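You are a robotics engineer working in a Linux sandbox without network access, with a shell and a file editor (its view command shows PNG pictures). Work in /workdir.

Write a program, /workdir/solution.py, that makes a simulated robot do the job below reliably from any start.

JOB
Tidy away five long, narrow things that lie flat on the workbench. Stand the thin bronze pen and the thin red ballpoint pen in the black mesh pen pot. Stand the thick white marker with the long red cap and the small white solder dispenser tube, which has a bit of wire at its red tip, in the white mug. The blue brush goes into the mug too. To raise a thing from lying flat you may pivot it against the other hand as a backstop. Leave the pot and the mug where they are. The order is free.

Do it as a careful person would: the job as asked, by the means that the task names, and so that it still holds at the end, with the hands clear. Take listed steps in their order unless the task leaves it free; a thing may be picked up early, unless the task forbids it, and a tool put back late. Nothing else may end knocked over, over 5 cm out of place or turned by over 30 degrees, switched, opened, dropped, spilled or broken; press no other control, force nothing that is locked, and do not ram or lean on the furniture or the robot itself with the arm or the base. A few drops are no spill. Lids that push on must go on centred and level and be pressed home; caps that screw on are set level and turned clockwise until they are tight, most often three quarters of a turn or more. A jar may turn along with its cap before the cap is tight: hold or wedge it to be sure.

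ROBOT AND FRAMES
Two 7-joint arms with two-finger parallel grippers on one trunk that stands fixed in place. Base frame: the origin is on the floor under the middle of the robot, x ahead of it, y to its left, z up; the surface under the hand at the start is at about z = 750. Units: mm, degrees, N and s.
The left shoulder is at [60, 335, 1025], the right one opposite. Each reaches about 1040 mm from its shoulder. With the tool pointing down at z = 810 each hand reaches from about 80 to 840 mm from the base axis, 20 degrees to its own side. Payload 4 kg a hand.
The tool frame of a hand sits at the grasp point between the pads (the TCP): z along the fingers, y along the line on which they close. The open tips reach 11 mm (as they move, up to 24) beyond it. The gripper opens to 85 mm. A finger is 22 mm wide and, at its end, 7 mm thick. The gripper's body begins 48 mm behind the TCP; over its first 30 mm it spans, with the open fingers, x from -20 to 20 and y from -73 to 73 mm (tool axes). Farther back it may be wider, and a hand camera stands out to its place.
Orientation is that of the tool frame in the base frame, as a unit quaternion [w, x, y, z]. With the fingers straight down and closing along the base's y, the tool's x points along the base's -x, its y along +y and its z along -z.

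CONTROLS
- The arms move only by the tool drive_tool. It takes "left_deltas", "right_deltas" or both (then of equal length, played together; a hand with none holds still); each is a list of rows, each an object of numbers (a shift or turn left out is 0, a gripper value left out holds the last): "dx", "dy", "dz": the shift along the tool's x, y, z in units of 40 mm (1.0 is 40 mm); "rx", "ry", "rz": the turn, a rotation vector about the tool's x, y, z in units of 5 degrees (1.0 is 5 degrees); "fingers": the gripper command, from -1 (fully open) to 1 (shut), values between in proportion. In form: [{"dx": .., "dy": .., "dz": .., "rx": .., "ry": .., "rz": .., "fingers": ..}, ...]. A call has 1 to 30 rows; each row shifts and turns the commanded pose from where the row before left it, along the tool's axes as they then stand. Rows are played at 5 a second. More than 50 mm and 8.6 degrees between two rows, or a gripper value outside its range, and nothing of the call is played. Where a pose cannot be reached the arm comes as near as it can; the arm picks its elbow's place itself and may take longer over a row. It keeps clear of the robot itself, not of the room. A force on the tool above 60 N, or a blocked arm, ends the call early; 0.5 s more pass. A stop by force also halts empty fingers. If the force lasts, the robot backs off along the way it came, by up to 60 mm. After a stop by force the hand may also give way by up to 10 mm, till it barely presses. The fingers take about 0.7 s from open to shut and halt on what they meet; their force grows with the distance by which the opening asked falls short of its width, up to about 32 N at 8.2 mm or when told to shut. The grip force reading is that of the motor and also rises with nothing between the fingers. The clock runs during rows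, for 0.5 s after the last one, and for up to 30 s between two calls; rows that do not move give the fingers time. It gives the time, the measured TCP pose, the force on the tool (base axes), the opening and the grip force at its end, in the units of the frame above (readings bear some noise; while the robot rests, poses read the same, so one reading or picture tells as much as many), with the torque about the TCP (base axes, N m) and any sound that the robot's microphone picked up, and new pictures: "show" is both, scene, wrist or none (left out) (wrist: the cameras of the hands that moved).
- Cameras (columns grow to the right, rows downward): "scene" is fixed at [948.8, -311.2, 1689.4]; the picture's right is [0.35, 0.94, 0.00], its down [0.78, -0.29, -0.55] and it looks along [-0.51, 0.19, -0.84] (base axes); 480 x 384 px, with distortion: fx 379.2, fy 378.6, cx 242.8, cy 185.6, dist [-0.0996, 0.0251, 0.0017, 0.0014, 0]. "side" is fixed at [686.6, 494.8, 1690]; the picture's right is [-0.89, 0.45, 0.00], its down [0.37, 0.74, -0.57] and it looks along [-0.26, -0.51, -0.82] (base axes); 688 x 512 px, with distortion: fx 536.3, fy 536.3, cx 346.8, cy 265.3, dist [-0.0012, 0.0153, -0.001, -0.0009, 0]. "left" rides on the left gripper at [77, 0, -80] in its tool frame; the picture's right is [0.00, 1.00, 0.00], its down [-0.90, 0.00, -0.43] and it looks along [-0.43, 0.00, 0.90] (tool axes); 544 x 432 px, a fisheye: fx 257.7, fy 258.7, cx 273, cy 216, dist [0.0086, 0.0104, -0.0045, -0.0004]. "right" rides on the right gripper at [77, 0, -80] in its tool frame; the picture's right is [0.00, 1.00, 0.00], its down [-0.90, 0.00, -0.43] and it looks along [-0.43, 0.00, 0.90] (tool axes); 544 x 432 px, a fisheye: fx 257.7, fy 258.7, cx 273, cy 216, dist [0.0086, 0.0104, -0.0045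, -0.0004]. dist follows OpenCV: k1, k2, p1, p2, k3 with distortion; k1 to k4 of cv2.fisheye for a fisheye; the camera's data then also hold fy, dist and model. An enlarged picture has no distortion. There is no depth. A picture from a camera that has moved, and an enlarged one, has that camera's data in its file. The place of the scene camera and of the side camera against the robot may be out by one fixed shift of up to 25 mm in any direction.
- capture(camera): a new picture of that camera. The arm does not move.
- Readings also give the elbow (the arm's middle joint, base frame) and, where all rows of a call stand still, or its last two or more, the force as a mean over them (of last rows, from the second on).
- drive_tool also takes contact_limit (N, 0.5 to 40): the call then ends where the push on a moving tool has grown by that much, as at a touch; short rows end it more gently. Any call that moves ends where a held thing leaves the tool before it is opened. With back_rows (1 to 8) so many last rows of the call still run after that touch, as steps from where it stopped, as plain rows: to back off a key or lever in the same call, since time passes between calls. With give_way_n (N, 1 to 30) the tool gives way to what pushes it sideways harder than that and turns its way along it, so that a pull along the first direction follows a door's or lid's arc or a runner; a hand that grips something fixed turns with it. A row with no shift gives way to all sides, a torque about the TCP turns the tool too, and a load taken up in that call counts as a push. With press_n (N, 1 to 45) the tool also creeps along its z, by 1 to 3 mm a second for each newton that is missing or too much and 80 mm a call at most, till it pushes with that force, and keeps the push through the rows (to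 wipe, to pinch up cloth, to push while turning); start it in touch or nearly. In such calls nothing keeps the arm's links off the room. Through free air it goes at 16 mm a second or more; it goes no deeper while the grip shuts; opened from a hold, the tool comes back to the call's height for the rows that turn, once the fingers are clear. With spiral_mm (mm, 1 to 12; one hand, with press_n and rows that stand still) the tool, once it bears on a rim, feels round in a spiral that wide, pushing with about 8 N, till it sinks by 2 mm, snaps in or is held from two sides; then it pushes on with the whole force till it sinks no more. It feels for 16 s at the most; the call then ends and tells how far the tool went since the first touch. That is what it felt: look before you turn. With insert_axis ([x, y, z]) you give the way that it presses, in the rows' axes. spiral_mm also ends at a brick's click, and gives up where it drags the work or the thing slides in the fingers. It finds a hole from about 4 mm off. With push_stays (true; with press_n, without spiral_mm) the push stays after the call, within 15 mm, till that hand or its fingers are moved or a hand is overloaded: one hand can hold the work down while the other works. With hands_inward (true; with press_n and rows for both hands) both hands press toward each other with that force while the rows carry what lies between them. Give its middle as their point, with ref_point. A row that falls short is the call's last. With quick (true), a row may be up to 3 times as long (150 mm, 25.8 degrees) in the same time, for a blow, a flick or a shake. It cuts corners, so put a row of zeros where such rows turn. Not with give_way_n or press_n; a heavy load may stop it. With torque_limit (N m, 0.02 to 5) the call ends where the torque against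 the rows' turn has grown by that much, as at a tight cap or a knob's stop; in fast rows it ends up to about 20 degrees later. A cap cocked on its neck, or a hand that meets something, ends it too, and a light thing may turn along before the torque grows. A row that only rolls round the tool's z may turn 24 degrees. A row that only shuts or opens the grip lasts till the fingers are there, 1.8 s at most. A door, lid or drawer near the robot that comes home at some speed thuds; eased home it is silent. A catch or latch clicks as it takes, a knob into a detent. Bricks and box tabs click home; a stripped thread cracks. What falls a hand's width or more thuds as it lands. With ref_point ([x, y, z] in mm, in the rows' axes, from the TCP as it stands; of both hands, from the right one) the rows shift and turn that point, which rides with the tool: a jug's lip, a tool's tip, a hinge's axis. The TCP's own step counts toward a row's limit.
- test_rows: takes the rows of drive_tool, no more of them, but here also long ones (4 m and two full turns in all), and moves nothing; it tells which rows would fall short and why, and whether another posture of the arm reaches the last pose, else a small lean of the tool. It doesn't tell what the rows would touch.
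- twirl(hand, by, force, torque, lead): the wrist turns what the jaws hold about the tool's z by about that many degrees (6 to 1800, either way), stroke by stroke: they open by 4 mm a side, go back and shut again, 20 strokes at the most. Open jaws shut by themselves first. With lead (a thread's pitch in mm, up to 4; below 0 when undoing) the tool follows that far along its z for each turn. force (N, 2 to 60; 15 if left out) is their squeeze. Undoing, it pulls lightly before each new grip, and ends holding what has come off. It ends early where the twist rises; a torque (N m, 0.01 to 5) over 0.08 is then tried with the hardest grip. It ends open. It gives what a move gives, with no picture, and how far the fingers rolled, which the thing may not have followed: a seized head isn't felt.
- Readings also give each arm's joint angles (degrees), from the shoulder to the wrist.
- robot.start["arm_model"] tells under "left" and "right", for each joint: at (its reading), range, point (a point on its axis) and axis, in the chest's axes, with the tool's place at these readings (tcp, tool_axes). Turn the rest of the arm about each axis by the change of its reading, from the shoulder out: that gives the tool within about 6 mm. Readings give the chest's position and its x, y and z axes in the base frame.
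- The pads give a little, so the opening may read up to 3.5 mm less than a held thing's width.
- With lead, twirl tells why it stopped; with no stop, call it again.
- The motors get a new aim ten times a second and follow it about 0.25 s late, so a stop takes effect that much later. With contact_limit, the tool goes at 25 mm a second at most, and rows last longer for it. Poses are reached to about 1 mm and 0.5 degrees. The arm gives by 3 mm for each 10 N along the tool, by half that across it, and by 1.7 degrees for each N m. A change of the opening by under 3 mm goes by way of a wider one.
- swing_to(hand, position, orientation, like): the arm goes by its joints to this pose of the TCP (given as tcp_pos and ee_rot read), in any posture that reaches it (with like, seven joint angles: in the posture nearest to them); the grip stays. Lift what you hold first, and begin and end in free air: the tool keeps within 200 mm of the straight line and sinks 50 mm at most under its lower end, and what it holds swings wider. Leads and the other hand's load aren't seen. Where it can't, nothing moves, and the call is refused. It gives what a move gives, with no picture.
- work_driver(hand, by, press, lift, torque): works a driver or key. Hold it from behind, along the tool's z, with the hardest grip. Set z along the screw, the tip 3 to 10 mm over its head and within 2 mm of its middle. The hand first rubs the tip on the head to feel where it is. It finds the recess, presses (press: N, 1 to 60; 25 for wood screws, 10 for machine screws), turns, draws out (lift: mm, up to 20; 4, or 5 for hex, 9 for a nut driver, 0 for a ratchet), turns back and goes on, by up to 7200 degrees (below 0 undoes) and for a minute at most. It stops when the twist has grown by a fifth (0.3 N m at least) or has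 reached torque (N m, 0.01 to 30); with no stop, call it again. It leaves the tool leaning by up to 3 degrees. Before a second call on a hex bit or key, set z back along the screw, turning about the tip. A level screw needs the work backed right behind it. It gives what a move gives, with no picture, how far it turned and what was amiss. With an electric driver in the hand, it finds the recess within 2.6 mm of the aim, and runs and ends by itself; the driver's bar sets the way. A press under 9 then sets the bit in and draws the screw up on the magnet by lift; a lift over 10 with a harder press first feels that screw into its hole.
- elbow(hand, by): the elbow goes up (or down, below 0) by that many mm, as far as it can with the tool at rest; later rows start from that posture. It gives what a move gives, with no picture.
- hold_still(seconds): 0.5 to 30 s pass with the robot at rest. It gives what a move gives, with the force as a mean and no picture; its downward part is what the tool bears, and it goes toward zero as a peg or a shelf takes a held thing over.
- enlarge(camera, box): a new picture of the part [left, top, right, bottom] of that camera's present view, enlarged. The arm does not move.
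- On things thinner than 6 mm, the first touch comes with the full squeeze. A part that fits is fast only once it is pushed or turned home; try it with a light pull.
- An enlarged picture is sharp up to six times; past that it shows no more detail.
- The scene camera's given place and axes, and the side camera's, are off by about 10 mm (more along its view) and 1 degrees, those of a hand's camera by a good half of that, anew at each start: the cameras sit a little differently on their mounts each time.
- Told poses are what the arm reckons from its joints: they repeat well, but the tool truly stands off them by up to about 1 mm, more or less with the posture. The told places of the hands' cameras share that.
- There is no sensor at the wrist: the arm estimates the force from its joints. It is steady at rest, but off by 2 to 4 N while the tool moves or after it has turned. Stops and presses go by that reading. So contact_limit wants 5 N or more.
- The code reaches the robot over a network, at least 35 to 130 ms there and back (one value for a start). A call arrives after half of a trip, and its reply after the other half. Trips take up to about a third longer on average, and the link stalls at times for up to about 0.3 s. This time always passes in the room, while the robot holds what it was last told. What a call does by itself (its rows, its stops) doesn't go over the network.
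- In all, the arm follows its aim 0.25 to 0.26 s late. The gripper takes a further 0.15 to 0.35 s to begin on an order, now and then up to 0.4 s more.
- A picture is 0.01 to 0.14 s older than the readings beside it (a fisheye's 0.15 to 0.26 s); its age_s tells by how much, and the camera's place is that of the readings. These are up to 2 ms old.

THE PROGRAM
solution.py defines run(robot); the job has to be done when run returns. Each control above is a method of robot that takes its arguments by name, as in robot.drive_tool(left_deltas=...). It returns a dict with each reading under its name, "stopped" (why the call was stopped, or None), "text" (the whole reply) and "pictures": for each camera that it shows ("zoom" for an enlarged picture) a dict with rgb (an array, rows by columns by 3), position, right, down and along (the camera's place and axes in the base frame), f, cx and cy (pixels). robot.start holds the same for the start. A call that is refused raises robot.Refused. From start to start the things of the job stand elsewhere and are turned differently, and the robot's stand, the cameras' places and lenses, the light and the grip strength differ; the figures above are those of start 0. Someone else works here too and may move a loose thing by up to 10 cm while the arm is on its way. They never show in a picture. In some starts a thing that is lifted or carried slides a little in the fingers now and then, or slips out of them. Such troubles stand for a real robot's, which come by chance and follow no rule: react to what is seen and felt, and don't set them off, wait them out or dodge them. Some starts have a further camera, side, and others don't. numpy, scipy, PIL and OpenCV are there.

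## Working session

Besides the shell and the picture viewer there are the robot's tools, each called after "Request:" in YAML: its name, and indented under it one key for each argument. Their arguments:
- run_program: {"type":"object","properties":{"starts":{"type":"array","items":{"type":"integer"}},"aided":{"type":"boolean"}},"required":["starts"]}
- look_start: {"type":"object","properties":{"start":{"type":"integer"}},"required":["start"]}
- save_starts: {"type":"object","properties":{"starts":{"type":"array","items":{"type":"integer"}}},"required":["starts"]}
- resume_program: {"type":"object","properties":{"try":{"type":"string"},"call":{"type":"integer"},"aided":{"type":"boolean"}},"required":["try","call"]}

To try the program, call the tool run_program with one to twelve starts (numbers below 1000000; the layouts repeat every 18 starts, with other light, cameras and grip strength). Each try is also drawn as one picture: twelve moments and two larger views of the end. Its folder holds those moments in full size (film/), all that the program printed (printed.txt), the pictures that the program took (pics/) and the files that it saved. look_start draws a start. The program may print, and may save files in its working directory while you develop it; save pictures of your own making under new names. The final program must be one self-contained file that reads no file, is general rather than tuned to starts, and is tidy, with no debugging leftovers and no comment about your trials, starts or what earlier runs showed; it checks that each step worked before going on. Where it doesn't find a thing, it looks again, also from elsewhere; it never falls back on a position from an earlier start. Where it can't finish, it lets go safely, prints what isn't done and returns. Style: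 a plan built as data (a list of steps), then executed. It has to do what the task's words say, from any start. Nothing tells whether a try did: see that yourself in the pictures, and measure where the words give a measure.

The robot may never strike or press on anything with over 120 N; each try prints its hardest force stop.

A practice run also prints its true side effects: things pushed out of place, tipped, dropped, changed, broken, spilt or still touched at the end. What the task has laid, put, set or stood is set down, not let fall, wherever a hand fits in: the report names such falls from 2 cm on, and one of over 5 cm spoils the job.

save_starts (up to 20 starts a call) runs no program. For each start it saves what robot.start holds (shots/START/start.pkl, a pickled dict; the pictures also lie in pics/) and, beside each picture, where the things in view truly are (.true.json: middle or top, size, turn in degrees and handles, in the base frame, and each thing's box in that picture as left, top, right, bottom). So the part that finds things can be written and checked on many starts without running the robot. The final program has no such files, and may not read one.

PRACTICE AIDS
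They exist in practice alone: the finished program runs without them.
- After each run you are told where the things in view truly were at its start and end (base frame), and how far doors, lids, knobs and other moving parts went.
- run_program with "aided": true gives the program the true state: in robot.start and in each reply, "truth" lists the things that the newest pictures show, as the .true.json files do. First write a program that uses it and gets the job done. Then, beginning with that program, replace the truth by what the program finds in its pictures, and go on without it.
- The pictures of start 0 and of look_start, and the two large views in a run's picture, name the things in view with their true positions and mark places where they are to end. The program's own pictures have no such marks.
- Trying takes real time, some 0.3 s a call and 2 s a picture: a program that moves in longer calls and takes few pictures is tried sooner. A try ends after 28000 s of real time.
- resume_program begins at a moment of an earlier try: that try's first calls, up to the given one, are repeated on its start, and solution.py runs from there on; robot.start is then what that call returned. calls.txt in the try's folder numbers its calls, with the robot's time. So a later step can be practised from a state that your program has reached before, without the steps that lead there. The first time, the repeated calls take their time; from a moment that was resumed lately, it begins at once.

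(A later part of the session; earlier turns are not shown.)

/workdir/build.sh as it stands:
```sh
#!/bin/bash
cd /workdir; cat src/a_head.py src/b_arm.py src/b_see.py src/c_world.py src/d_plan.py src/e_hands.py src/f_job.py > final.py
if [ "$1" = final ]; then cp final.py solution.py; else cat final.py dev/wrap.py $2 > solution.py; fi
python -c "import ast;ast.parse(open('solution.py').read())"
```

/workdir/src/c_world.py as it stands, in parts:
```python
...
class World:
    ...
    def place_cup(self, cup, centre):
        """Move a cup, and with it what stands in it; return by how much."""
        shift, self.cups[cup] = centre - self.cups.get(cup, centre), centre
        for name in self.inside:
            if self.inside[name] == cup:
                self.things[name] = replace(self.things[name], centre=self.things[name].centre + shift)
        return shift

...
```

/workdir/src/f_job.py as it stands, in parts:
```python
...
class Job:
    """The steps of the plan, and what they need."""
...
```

Request:
run_program:
  starts: [120,123,130,131]
  aided: true

```text
start 120: the program ran to its end; ended at 635 s after 334 calls; force stops 0; side effects: none; picture: runs/019_start120/film.png
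truly, at the start (base frame, mm): bronze pen middle [764.0, -430.0, 755.0], turned -43.0 degrees; pen pot middle [576.0, 51.0, 799.0], turned -38.0 degrees; pen middle [425.0, 38.0, 755.0], turned 131.0 degrees; antistatic brush middle [523.0, 446.0, 756.0], turned -117.0 degrees; mug middle [652.0, -77.0, 799.0], turned 16.0 degrees; marker pen middle [440.0, 230.0, 759.0], turned -90.0 degrees; solder wire dispenser middle [548.0, 140.0, 758.0], turned -90.0 degrees; probe needle seven middle [468.0, -491.0, 789.0], slid to -0.0 (shut 0.0, open 12.0); probe needle six middle [483.0, -495.0, 790.0], slid to -0.0 (shut 0.0, open 12.0); probe needle five middle [492.0, -494.0, 789.0], slid to -0.0 (shut 0.0, open 12.0); needle post seven middle [481.0, -454.0, 787.0], turned to 0.0 degrees (shut 0.0, open 25.0); needle post six middle [495.0, -455.0, 787.0], turned to 0.0 degrees (shut 0.0, open 25.0); probe needle three middle [520.0, -506.0, 790.0], slid to 0.0 (shut 0.0, open 4.0); test lead clip middle [536.0, -514.0, 797.0], turned 176.0 degrees; red test lead middle [452.0, -625.0, 759.0]; needle post five middle [509.0, -455.0, 787.0], turned to 0.0 degrees (shut 0.0, open 25.0)
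truly, at the end (base frame, mm): bronze pen middle [572.0, 52.0, 809.0], turned 108.0 degrees; pen pot middle [576.0, 51.0, 799.0], turned -38.0 degrees; pen middle [557.0, 65.0, 822.0], turned 141.0 degrees; antistatic brush middle [625.0, -96.0, 820.0], turned -71.0 degrees; mug middle [652.0, -77.0, 799.0], turned 16.0 degrees; marker pen middle [642.0, -88.0, 821.0], turned -74.0 degrees; solder wire dispenser middle [630.0, -104.0, 820.0], turned -176.0 degrees; probe needle seven middle [468.0, -491.0, 789.0], slid to -0.0 (shut 0.0, open 12.0); red test lead middle [452.0, -625.0, 759.0]; probe needle six middle [483.0, -495.0, 790.0], slid to -0.0 (shut 0.0, open 12.0); space key middle [315.0, -792.0, 763.0], slid to -0.0 (shut 0.0, open 2.0); probe needle five middle [492.0, -494.0, 789.0], slid to -0.0 (shut 0.0, open 12.0); altgr key middle [259.0, -800.0, 763.0], slid to -0.0 (shut 0.0, open 2.0); menu key middle [240.0, -802.0, 763.0], slid to -0.0 (shut 0.0, open 2.0); alt key middle [374.0, -784.0, 763.0], slid to -0.0 (shut 0.0, open 2.0); n key middle [304.0, -813.0, 765.0], slid to -0.0 (shut 0.0, open 2.0)
truly, parts that move: probe needle seven slides from 0 (shut) to 12 (open) mm: -0 at the start, -0 to -0 on the way, -0 at the end; probe needle six slides from 0 (shut) to 12 (open) mm: -0 at the start, -0 to -0 on the way, -0 at the end; probe needle five slides from 0 (shut) to 12 (open) mm: -0 at the start, -0 to -0 on the way, -0 at the end; needle post seven turns from 0 (shut) to 25 (open) degrees: 0 at the start, 0 to 0 on the way, 0 at the end; needle post six turns from 0 (shut) to 25 (open) degrees: 0 at the start, 0 to 0 on the way, 0 at the end; probe needle three slides from 0 (shut) to 4 (open) mm: 0 at the start, 0 to 0 on the way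, 0 at the end; needle post five turns from 0 (shut) to 25 (open) degrees: 0 at the start, 0 to 0 on the way, 0 at the end; probe needle four slides from 0 (shut) to 12 (open) mm: 0 at the start, 0 to 0 on the way, 0 at the end

start 123: the program ran to its end; ended at 681 s after 360 calls; force stops 0; side effects: none; picture: runs/019_start123/film.png
truly, at the start (base frame, mm): bronze pen middle [763.0, -430.0, 755.0], turned -43.0 degrees; pen pot middle [769.0, -64.0, 799.0], turned 90.0 degrees; pen middle [443.0, 49.0, 755.0], turned -93.0 degrees; antistatic brush middle [425.0, 217.0, 756.0], turned -55.0 degrees; mug middle [478.0, -120.0, 799.0], turned -58.0 degrees; marker pen middle [446.0, 327.0, 759.0], turned -7.0 degrees; solder wire dispenser middle [548.0, 140.0, 758.0], turned -90.0 degrees; probe needle seven middle [467.0, -491.0, 789.0], slid to -0.0 (shut 0.0, open 12.0); probe needle six middle [483.0, -495.0, 790.0], slid to -0.0 (shut 0.0, open 12.0); probe needle five middle [491.0, -494.0, 789.0], slid to -0.0 (shut 0.0, open 12.0); needle post seven middle [481.0, -454.0, 787.0], turned to 0.0 degrees (shut 0.0, open 25.0); red test lead middle [452.0, -626.0, 759.0]; needle post six middle [495.0, -455.0, 787.0], turned to 0.0 degrees (shut 0.0, open 25.0); test lead clip middle [536.0, -515.0, 797.0], turned 176.0 degrees; needle post five middle [509.0, -456.0, 787.0], turned to 0.0 degrees (shut 0.0, open 25.0); probe needle four middle [522.0, -454.0, 789.0], slid to 0.0 (shut 0.0, open 12.0)
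truly, at the end (base frame, mm): bronze pen middle [767.0, -62.0, 809.0], turned -15.0 degrees; pen pot middle [769.0, -65.0, 799.0], turned 90.0 degrees; pen middle [780.0, -46.0, 822.0], turned 59.0 degrees; antistatic brush middle [469.0, -139.0, 829.0], turned -117.0 degrees; mug middle [478.0, -120.0, 799.0], turned -58.0 degrees; marker pen middle [461.0, -92.0, 826.0], turned -59.0 degrees; solder wire dispenser middle [469.0, -106.0, 821.0], turned 171.0 degrees; probe needle seven middle [467.0, -491.0, 789.0], slid to -0.0 (shut 0.0, open 12.0); red test lead middle [452.0, -626.0, 759.0]; probe needle six middle [483.0, -495.0, 790.0], slid to -0.0 (shut 0.0, open 12.0); space key middle [315.0, -792.0, 763.0], slid to -0.0 (shut 0.0, open 2.0); probe needle five middle [491.0, -494.0, 789.0], slid to -0.0 (shut 0.0, open 12.0); altgr key middle [259.0, -800.0, 763.0], slid to -0.0 (shut 0.0, open 2.0); menu key middle [240.0, -802.0, 763.0], slid to -0.0 (shut 0.0, open 2.0); alt key middle [374.0, -784.0, 763.0], slid to -0.0 (shut 0.0, open 2.0); n key middle [304.0, -814.0, 765.0], slid to -0.0 (shut 0.0, open 2.0)
truly, parts that move: probe needle seven slides from 0 (shut) to 12 (open) mm: -0 at the start, -0 to -0 on the way, -0 at the end; probe needle six slides from 0 (shut) to 12 (open) mm: -0 at the start, -0 to -0 on the way, -0 at the end; probe needle five slides from 0 (shut) to 12 (open) mm: -0 at the start, -0 to -0 on the way, -0 at the end; needle post seven turns from 0 (shut) to 25 (open) degrees: 0 at the start, 0 to 0 on the way, 0 at the end; needle post six turns from 0 (shut) to 25 (open) degrees: 0 at the start, 0 to 0 on the way, 0 at the end; needle post five turns from 0 (shut) to 25 (open) degrees: 0 at the start, 0 to 0 on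 the way, 0 at the end; probe needle four slides from 0 (shut) to 12 (open) mm: 0 at the start, 0 to 0 on the way, 0 at the end; needle post four turns from 0 (shut) to 25 (open) degrees: 0 at the start, 0 to 0 on the way, 0 at the end

start 130: the program ran to its end; ended at 560 s after 297 calls; force stops 0; side effects: none; picture: runs/019_start130/film.png
truly, at the start (base frame, mm): bronze pen middle [663.0, -430.0, 755.0], turned -43.0 degrees; pen pot middle [526.0, 33.0, 799.0], turned 6.0 degrees; pen middle [286.0, 2.0, 755.0], turned 88.0 degrees; antistatic brush middle [463.0, 351.0, 756.0], turned 148.0 degrees; mug middle [392.0, -104.0, 799.0], turned -77.0 degrees; marker pen middle [339.0, 167.0, 759.0], turned 97.0 degrees; solder wire dispenser middle [448.0, 140.0, 758.0], turned -90.0 degrees; red hook-up wire middle [468.0, -286.0, 784.0]; blue hook-up wire middle [463.0, -284.0, 782.0]; black hook-up wire middle [470.0, -287.0, 781.0]; orange hook-up wire middle [475.0, -288.0, 778.0]; debug adapter middle [516.0, -213.0, 766.0], turned 180.0 degrees; teal hook-up wire middle [478.0, -289.0, 775.0]; ribbon cable middle [514.0, -237.0, 766.0], turned to -0.0 degrees (shut 0.0, open 80.0); leather desk pad middle [474.0, -138.0, 751.0], turned -179.0 degrees; ribbon cable middle [514.0, -254.0, 768.0], turned to 0.0 degrees (shut 0.0, open 80.0)
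truly, at the end (base frame, mm): bronze pen middle [549.0, 32.0, 819.0], turned 77.0 degrees; pen pot middle [526.0, 33.0, 799.0], turned 6.0 degrees; pen middle [519.0, 15.0, 821.0], turned -108.0 degrees; antistatic brush middle [377.0, -111.0, 824.0], turned 114.0 degrees; mug middle [392.0, -104.0, 799.0], turned -77.0 degrees; marker pen middle [386.0, -96.0, 827.0], turned 2.0 degrees; solder wire dispenser middle [409.0, -76.0, 821.0], turned -30.0 degrees; probe needle seven middle [367.0, -491.0, 789.0], slid to -0.0 (shut 0.0, open 12.0); probe needle six middle [383.0, -495.0, 790.0], slid to -0.0 (shut 0.0, open 12.0); probe needle five middle [391.0, -494.0, 789.0], slid to -0.0 (shut 0.0, open 12.0); red test lead middle [352.0, -626.0, 759.0]; test lead clip middle [436.0, -515.0, 797.0], turned 176.0 degrees; probe needle three middle [420.0, -506.0, 790.0], slid to 0.0 (shut 0.0, open 4.0); needle post seven middle [381.0, -454.0, 787.0], turned to 0.0 degrees (shut 0.0, open 25.0); probe needle two middle [438.0, -506.0, 790.0], slid to 0.0 (shut 0.0, open 4.0); needle post six middle [395.0, -455.0, 787.0], turned to 0.0 degrees (shut 0.0, open 25.0)
truly, parts that move: ribbon cable turns from 0 (shut) to 80 (open) degrees: -0 at the start, -0 to -0 on the way, 0 at the end; ribbon cable turns from 0 (shut) to 80 (open) degrees: 0 at the start, 0 to 0 on the way, 0 at the end; ribbon cable turns from 0 (shut) to 80 (open) degrees: -0 at the start, -0.2 to -0 on the way, 0 at the end; ribbon cable turns from 0 (shut) to 80 (open) degrees: -0.2 at the start, -0.2 to -0.2 on the way, -0.2 at the end; ribbon cable turns from 0 (shut) to 80 (open) degrees: 0.1 at the start, 0.1 to 0.2 on the way, 0.2 at the end; ribbon cable turns from 0 (shut) to 80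 (open) degrees: -0.1 at the start, -0.1 to -0.1 on the way, -0.1 at the end; ribbon cable turns from 0 (shut) to 80 (open) degrees: -0 at the start, -0 to -0 on the way, -0 at the end; ribbon cable turns from 0 (shut) to 80 (open) degrees: 0 at the start, 0 to 0 on the way, 0 at the end

start 131: the program ran to its end; ended at 914 s after 456 calls; force stops 0; side effects: none; picture: runs/019_start131/film.png
truly, at the start (base frame, mm): bronze pen middle [713.0, -430.0, 755.0], turned -43.0 degrees; pen pot middle [512.0, 45.0, 799.0], turned 70.0 degrees; pen middle [381.0, 18.0, 755.0], turned -33.0 degrees; antistatic brush middle [533.0, 269.0, 756.0], turned -4.0 degrees; mug middle [488.0, -119.0, 799.0], turned -1.0 degrees; marker pen middle [387.0, 300.0, 759.0], turned -79.0 degrees; solder wire dispenser middle [498.0, 140.0, 758.0], turned -90.0 degrees; leather desk pad middle [524.0, -138.0, 751.0], turned -179.0 degrees; red hook-up wire middle [518.0, -286.0, 784.0]; blue hook-up wire middle [513.0, -284.0, 782.0]; black hook-up wire middle [520.0, -287.0, 781.0]; debug adapter middle [566.0, -213.0, 766.0], turned 180.0 degrees; orange hook-up wire middle [525.0, -288.0, 778.0]; ribbon cable middle [564.0, -237.0, 766.0], turned to -0.0 degrees (shut 0.0, open 80.0); black test probe middle [460.0, -267.0, 756.0], turned -85.0 degrees; teal hook-up wire middle [528.0, -289.0, 775.0]
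truly, at the end (base frame, mm): bronze pen middle [517.0, 47.0, 809.0], turned -108.0 degrees; pen pot middle [512.0, 44.0, 799.0], turned 70.0 degrees; pen middle [532.0, 52.0, 822.0], turned 25.0 degrees; antistatic brush middle [481.0, -103.0, 820.0], turned -171.0 degrees; mug middle [488.0, -119.0, 799.0], turned -1.0 degrees; marker pen middle [488.0, -119.0, 827.0], turned -96.0 degrees; solder wire dispenser middle [470.0, -122.0, 821.0], turned -39.0 degrees; probe needle seven middle [417.0, -491.0, 789.0], slid to -0.0 (shut 0.0, open 12.0); probe needle six middle [433.0, -495.0, 790.0], slid to -0.0 (shut 0.0, open 12.0); red test lead middle [402.0, -626.0, 759.0]; probe needle five middle [441.0, -494.0, 789.0], slid to -0.0 (shut 0.0, open 12.0); probe needle three middle [470.0, -506.0, 790.0], slid to 0.0 (shut 0.0, open 4.0); needle post seven middle [431.0, -454.0, 787.0], turned to 0.0 degrees (shut 0.0, open 25.0); test lead clip middle [486.0, -515.0, 797.0], turned 176.0 degrees; needle post six middle [445.0, -455.0, 787.0], turned to 0.0 degrees (shut 0.0, open 25.0); probe needle two middle [488.0, -506.0, 790.0], slid to 0.0 (shut 0.0, open 4.0)
truly, parts that move: ribbon cable turns from 0 (shut) to 80 (open) degrees: -0 at the start, -0 to -0 on the way, 0 at the end; needle post one turns from 0 (shut) to 9 (open) degrees: 0 at the start, 0 to 0 on the way, 0 at the end; ribbon cable turns from 0 (shut) to 80 (open) degrees: 0.1 at the start, 0.1 to 0.2 on the way, 0.2 at the end; ribbon cable turns from 0 (shut) to 80 (open) degrees: -0.1 at the start, -0.1 to -0.1 on the way, -0.1 at the end; ribbon cable turns from 0 (shut) to 80 (open) degrees: -0.2 at the start, -0.2 to -0.2 on the way, -0.2 at the end; ribbon cable turns from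 0 (shut) to 80 (open) degrees: -0 at the start, -0 to -0 on the way, -0 at the end; ribbon cable turns from 0 (shut) to 80 (open) degrees: -0 at the start, -0 to -0 on the way, 0 at the end; ribbon cable turns from 0 (shut) to 80 (open) degrees: 0 at the start, 0 to 0 on the way, 0 at the end
```

```bash
cd /workdir; for d in runs/019_*; do echo $d; grep -E "come_over|confirm_cup|Trying|END|Not|broke" $d/printed.txt | awk '/come_over/{printf "c:%s=%s ",$2,$3; next} /confirm_cup/{printf "[%s %s] ",$2,$3; next} {print}' | cut -c1-400; done
cat > dev/stale.py <<'E'
# dev only: forget where a cup is, as if it had been moved since the survey
_st=Job.stand
def st(s,n,c):
    key={'solder tube':'pot','red pen':'mug'}.get(n)
    if key and n not in s.world.inside and key not in TR:
        TR[key]=1; s.world.place_cup(key,s.world.cups[key]+np.array([60.,-25,0])*(1 if key=='pot' else -.5)+np.array([0,30.,0])*(key=='mug')); print('STALE',key)
    _st(s,n,c)
Job.stand=st
E
./build.sh dev dev/stale.py
```

```text
runs/019_start120
c:pot=0.69 c:pot=0.69 [mug 0.75] c:pot=0.00 [pot 0.87] [mug 0.68] [mug 0.61] c:mug=0.00 c:pot=0.65 [mug 0.58] c:mug=0.00 c:pot=0.65 [mug 0.59] [pot 0.72] c:pot=0.75 [pot 0.70] END [635] calls 334 cpu 145 MB 319
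runs/019_start123
c:mug=0.00 [mug 0.47] [mug 0.51] [mug 0.65] c:mug=0.00 [mug 0.51] [mug 0.41] c:mug=0.10 [mug 0.47] [pot 0.80] [pot 0.70] END [681] calls 360 cpu 146 MB 332
runs/019_start130
c:pot=0.41 [pot 0.84] c:pot=0.73 [mug 0.45] [mug 0.58] [mug 0.58] c:mug=0.62 [pot 0.68] c:pot=0.59 [pot 0.71] [pot 0.69] END [560] calls 297 cpu 154 MB 329
runs/019_start131
c:pot=0.69 c:pot=0.76 Trying again: the solder tube is not in the fingers
c:pot=0.67 [mug 0.55] c:mug=0.00 c:pot=0.00 [mug 0.77] [pot 0.84] [mug 0.58] c:pot=0.00 [pot 0.81] Trying again: the brush is not where it was
[mug 0.67] c:mug=0.10 c:pot=0.39 [mug 0.72] [pot 0.85] c:pot=0.75 [pot 0.80] [pot 0.80] c:mug=0.00 [mug 0.73] [pot 0.69] END [914] calls 456 cpu 206 MB 383
```

Request:
run_program:
  starts: [129,131]
  aided: true

```text
start 129: the program ran to its end; ended at 1005 s after 490 calls; force stops 0; side effects: none; picture: runs/020_start129/film.png
truly, at the start (base frame, mm): bronze pen middle [664.0, -430.0, 755.0], turned -43.0 degrees; pen pot middle [395.0, 29.0, 799.0], turned 103.0 degrees; pen middle [325.0, 60.0, 755.0], turned -90.0 degrees; antistatic brush middle [504.0, 235.0, 756.0], turned 72.0 degrees; mug middle [393.0, -139.0, 799.0], turned 67.0 degrees; marker pen middle [320.0, 290.0, 759.0], turned -47.0 degrees; solder wire dispenser middle [448.0, 140.0, 758.0], turned -90.0 degrees; leather desk pad middle [475.0, -138.0, 751.0], turned -179.0 degrees; blue hook-up wire middle [463.0, -283.0, 782.0]; red hook-up wire middle [468.0, -286.0, 784.0]; black hook-up wire middle [470.0, -286.0, 781.0]; debug adapter middle [516.0, -212.0, 766.0], turned -180.0 degrees; black test probe middle [410.0, -267.0, 756.0], turned -85.0 degrees; orange hook-up wire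 middle [475.0, -288.0, 778.0]; ribbon cable middle [514.0, -237.0, 766.0], turned to -0.0 degrees (shut 0.0, open 80.0); red test probe middle [381.0, -280.0, 756.0], turned -87.0 degrees
truly, at the end (base frame, mm): bronze pen middle [392.0, 33.0, 809.0], turned 109.0 degrees; pen pot middle [394.0, 31.0, 799.0], turned 103.0 degrees; pen middle [374.0, 20.0, 822.0], turned -151.0 degrees; antistatic brush middle [407.0, -151.0, 821.0], turned -115.0 degrees; mug middle [393.0, -140.0, 799.0], turned 67.0 degrees; marker pen middle [377.0, -155.0, 820.0], turned -162.0 degrees; solder wire dispenser middle [368.0, -171.0, 819.0], turned 157.0 degrees; probe needle seven middle [368.0, -491.0, 789.0], slid to -0.0 (shut 0.0, open 12.0); probe needle six middle [383.0, -495.0, 790.0], slid to -0.0 (shut 0.0, open 12.0); probe needle five middle [392.0, -494.0, 789.0], slid to -0.0 (shut 0.0, open 12.0); red test lead middle [352.0, -625.0, 759.0]; test lead clip middle [436.0, -514.0, 797.0], turned 176.0 degrees; probe needle three middle [420.0, -506.0, 790.0], slid to 0.0 (shut 0.0, open 4.0); needle post seven middle [381.0, -454.0, 787.0], turned to 0.0 degrees (shut 0.0, open 25.0); needle post six middle [395.0, -455.0, 787.0], turned to 0.0 degrees (shut 0.0, open 25.0); needle post five middle [409.0, -455.0, 787.0], turned to 0.0 degrees (shut 0.0, open 25.0)
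truly, parts that move: ribbon cable turns from 0 (shut) to 80 (open) degrees: -0 at the start, -0.2 to -0 on the way, 0 at the end; ribbon cable turns from 0 (shut) to 80 (open) degrees: -0.2 at the start, -0.2 to -0.2 on the way, -0.2 at the end; ribbon cable turns from 0 (shut) to 80 (open) degrees: 0.1 at the start, 0.1 to 0.2 on the way, 0.2 at the end; ribbon cable turns from 0 (shut) to 80 (open) degrees: -0.1 at the start, -0.1 to -0.1 on the way, -0.1 at the end; ribbon cable turns from 0 (shut) to 80 (open) degrees: -0 at the start, -0 to -0 on the way, -0 at the end; ribbon cable turns from 0 (shut) to 80 (open) degrees: -0 at the start, -0 to -0 on the way, 0 at the end; ribbon cable turns from 0 (shut) to 80 (open) degrees: 0 at the start, 0 to 0 on the way, 0 at the end; ribbon cable turns from 0 (shut) to 80 (open) degrees: 0 at the start, 0 to 0 on the way, -0 at the end

start 131: the program ran to its end; ended at 1154 s after 560 calls; force stops 0; side effects: none; picture: runs/020_start131/film.png
truly, at the start (base frame, mm): bronze pen middle [713.0, -430.0, 755.0], turned -43.0 degrees; pen pot middle [512.0, 45.0, 799.0], turned 70.0 degrees; pen middle [381.0, 18.0, 755.0], turned -33.0 degrees; antistatic brush middle [533.0, 269.0, 756.0], turned -4.0 degrees; mug middle [488.0, -119.0, 799.0], turned -1.0 degrees; marker pen middle [387.0, 300.0, 759.0], turned -79.0 degrees; solder wire dispenser middle [498.0, 140.0, 758.0], turned -90.0 degrees; leather desk pad middle [524.0, -138.0, 751.0], turned -179.0 degrees; red hook-up wire middle [518.0, -286.0, 784.0]; blue hook-up wire middle [513.0, -284.0, 782.0]; black hook-up wire middle [520.0, -287.0, 781.0]; debug adapter middle [566.0, -213.0, 766.0], turned 180.0 degrees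; orange hook-up wire middle [525.0, -288.0, 778.0]; ribbon cable middle [564.0, -237.0, 766.0], turned to -0.0 degrees (shut 0.0, open 80.0); black test probe middle [460.0, -267.0, 756.0], turned -85.0 degrees; teal hook-up wire middle [528.0, -289.0, 775.0]
truly, at the end (base frame, mm): bronze pen middle [508.0, 30.0, 814.0], turned 98.0 degrees; pen pot middle [512.0, 44.0, 799.0], turned 70.0 degrees; pen middle [495.0, 28.0, 822.0], turned -138.0 degrees; antistatic brush middle [463.0, -115.0, 829.0], turned -130.0 degrees; mug middle [488.0, -119.0, 799.0], turned -1.0 degrees; marker pen middle [451.0, -134.0, 827.0], turned -125.0 degrees; solder wire dispenser middle [487.0, -133.0, 820.0], turned -115.0 degrees; probe needle seven middle [417.0, -491.0, 789.0], slid to -0.0 (shut 0.0, open 12.0); probe needle six middle [433.0, -495.0, 790.0], slid to -0.0 (shut 0.0, open 12.0); red test lead middle [402.0, -626.0, 759.0]; probe needle five middle [441.0, -494.0, 789.0], slid to -0.0 (shut 0.0, open 12.0); probe needle three middle [470.0, -506.0, 790.0], slid to 0.0 (shut 0.0, open 4.0); needle post seven middle [431.0, -454.0, 787.0], turned to 0.0 degrees (shut 0.0, open 25.0); test lead clip middle [486.0, -515.0, 797.0], turned 176.0 degrees; needle post six middle [445.0, -455.0, 787.0], turned to 0.0 degrees (shut 0.0, open 25.0); probe needle two middle [488.0, -506.0, 790.0], slid to 0.0 (shut 0.0, open 4.0)
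truly, parts that move: ribbon cable turns from 0 (shut) to 80 (open) degrees: -0 at the start, -0 to -0 on the way, -0 at the end; needle post one turns from 0 (shut) to 9 (open) degrees: 0 at the start, 0 to 0 on the way, 0 at the end; ribbon cable turns from 0 (shut) to 80 (open) degrees: 0.1 at the start, 0.1 to 0.2 on the way, 0.2 at the end; ribbon cable turns from 0 (shut) to 80 (open) degrees: -0.1 at the start, -0.1 to -0.1 on the way, -0.1 at the end; ribbon cable turns from 0 (shut) to 80 (open) degrees: -0.2 at the start, -0.2 to -0.2 on the way, -0.2 at the end; ribbon cable turns from 0 (shut) to 80 (open) degrees: -0 at the start, -0 to -0 on the way, -0 at the end; ribbon cable turns from 0 (shut) to 80 (open) degrees: -0 at the start, -0 to -0 on the way, -0 at the end; ribbon cable turns from 0 (shut) to 80 (open) degrees: 0 at the start, 0 to 0 on the way, 0 at the end
```

```bash
cd /workdir; for d in runs/020_*; do echo $d; grep -E "come_over|confirm_cup|Trying|END|Not|broke|STALE|TAKE" $d/printed.txt | awk '/come_over/{printf "c:%s=%s ",$2,$3; next} /confirm_cup/{printf "[%s %s] ",$2,$3; next} /TAKE/{printf "<%s> ",$5; next} {print}' | cut -c1-400; done; ./build.sh final; md5sum solution.py
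```

```text
runs/020_start129
STALE pot
<solder> c:pot=0.09 [pot 0.00] Trying again: the pot is not where it was
<solder> c:pot=0.73 [mug 0.51] <marker> c:pot=0.00 [pot 0.85] [mug 0.51] <brush> Trying again: the brush is not in the fingers
<brush> c:pot=0.00 [pot 0.85] [mug 0.45] STALE mug
<red> c:mug=0.09 c:pot=0.69 [mug 0.03] Trying again: the mug is not where it was
<red> c:pot=0.71 <red> [pot 0.74] <bronze> Trying again: the bronze pen is not in the fingers
<bronze> <bronze> c:mug=0.00 [mug 0.54] [pot 0.64] END [1005] calls 490 cpu 246 MB 377
runs/020_start131
STALE pot
<solder> c:pot=0.26 [pot 0.00] Trying again: the pot is not where it was
<solder> c:pot=0.70 <solder> c:mug=0.00 c:pot=0.68 [mug 0.78] [mug 0.68] <marker> c:mug=0.00 c:pot=0.00 [mug 0.77] [pot 0.85] [mug 0.61] <brush> <brush> Trying again: the left hand did not get there: stopped in row 12 (left hand): the held thing left the tool; the commanded pose is now the measured one
<brush> c:pot=0.55 <brush> [mug 0.59] STALE mug
<red> c:mug=0.11 c:pot=0.32 [mug 0.01] Trying again: the mug is not where it was
<red> c:mug=0.00 c:pot=0.31 [mug 0.69] [pot 0.84] <red> c:pot=0.75 [pot 0.80] <bronze> <bronze> c:pot=0.68 Trying again: the left hand did not get there: stopped in row 1 (left hand): the held thing left the tool; the commanded pose is now the measured one
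<bronze> [pot 0.65] END [1154] calls 560 cpu 241 MB 399
02c0c0ab7f4c6c23dc940ff66ed287e2  solution.py
```

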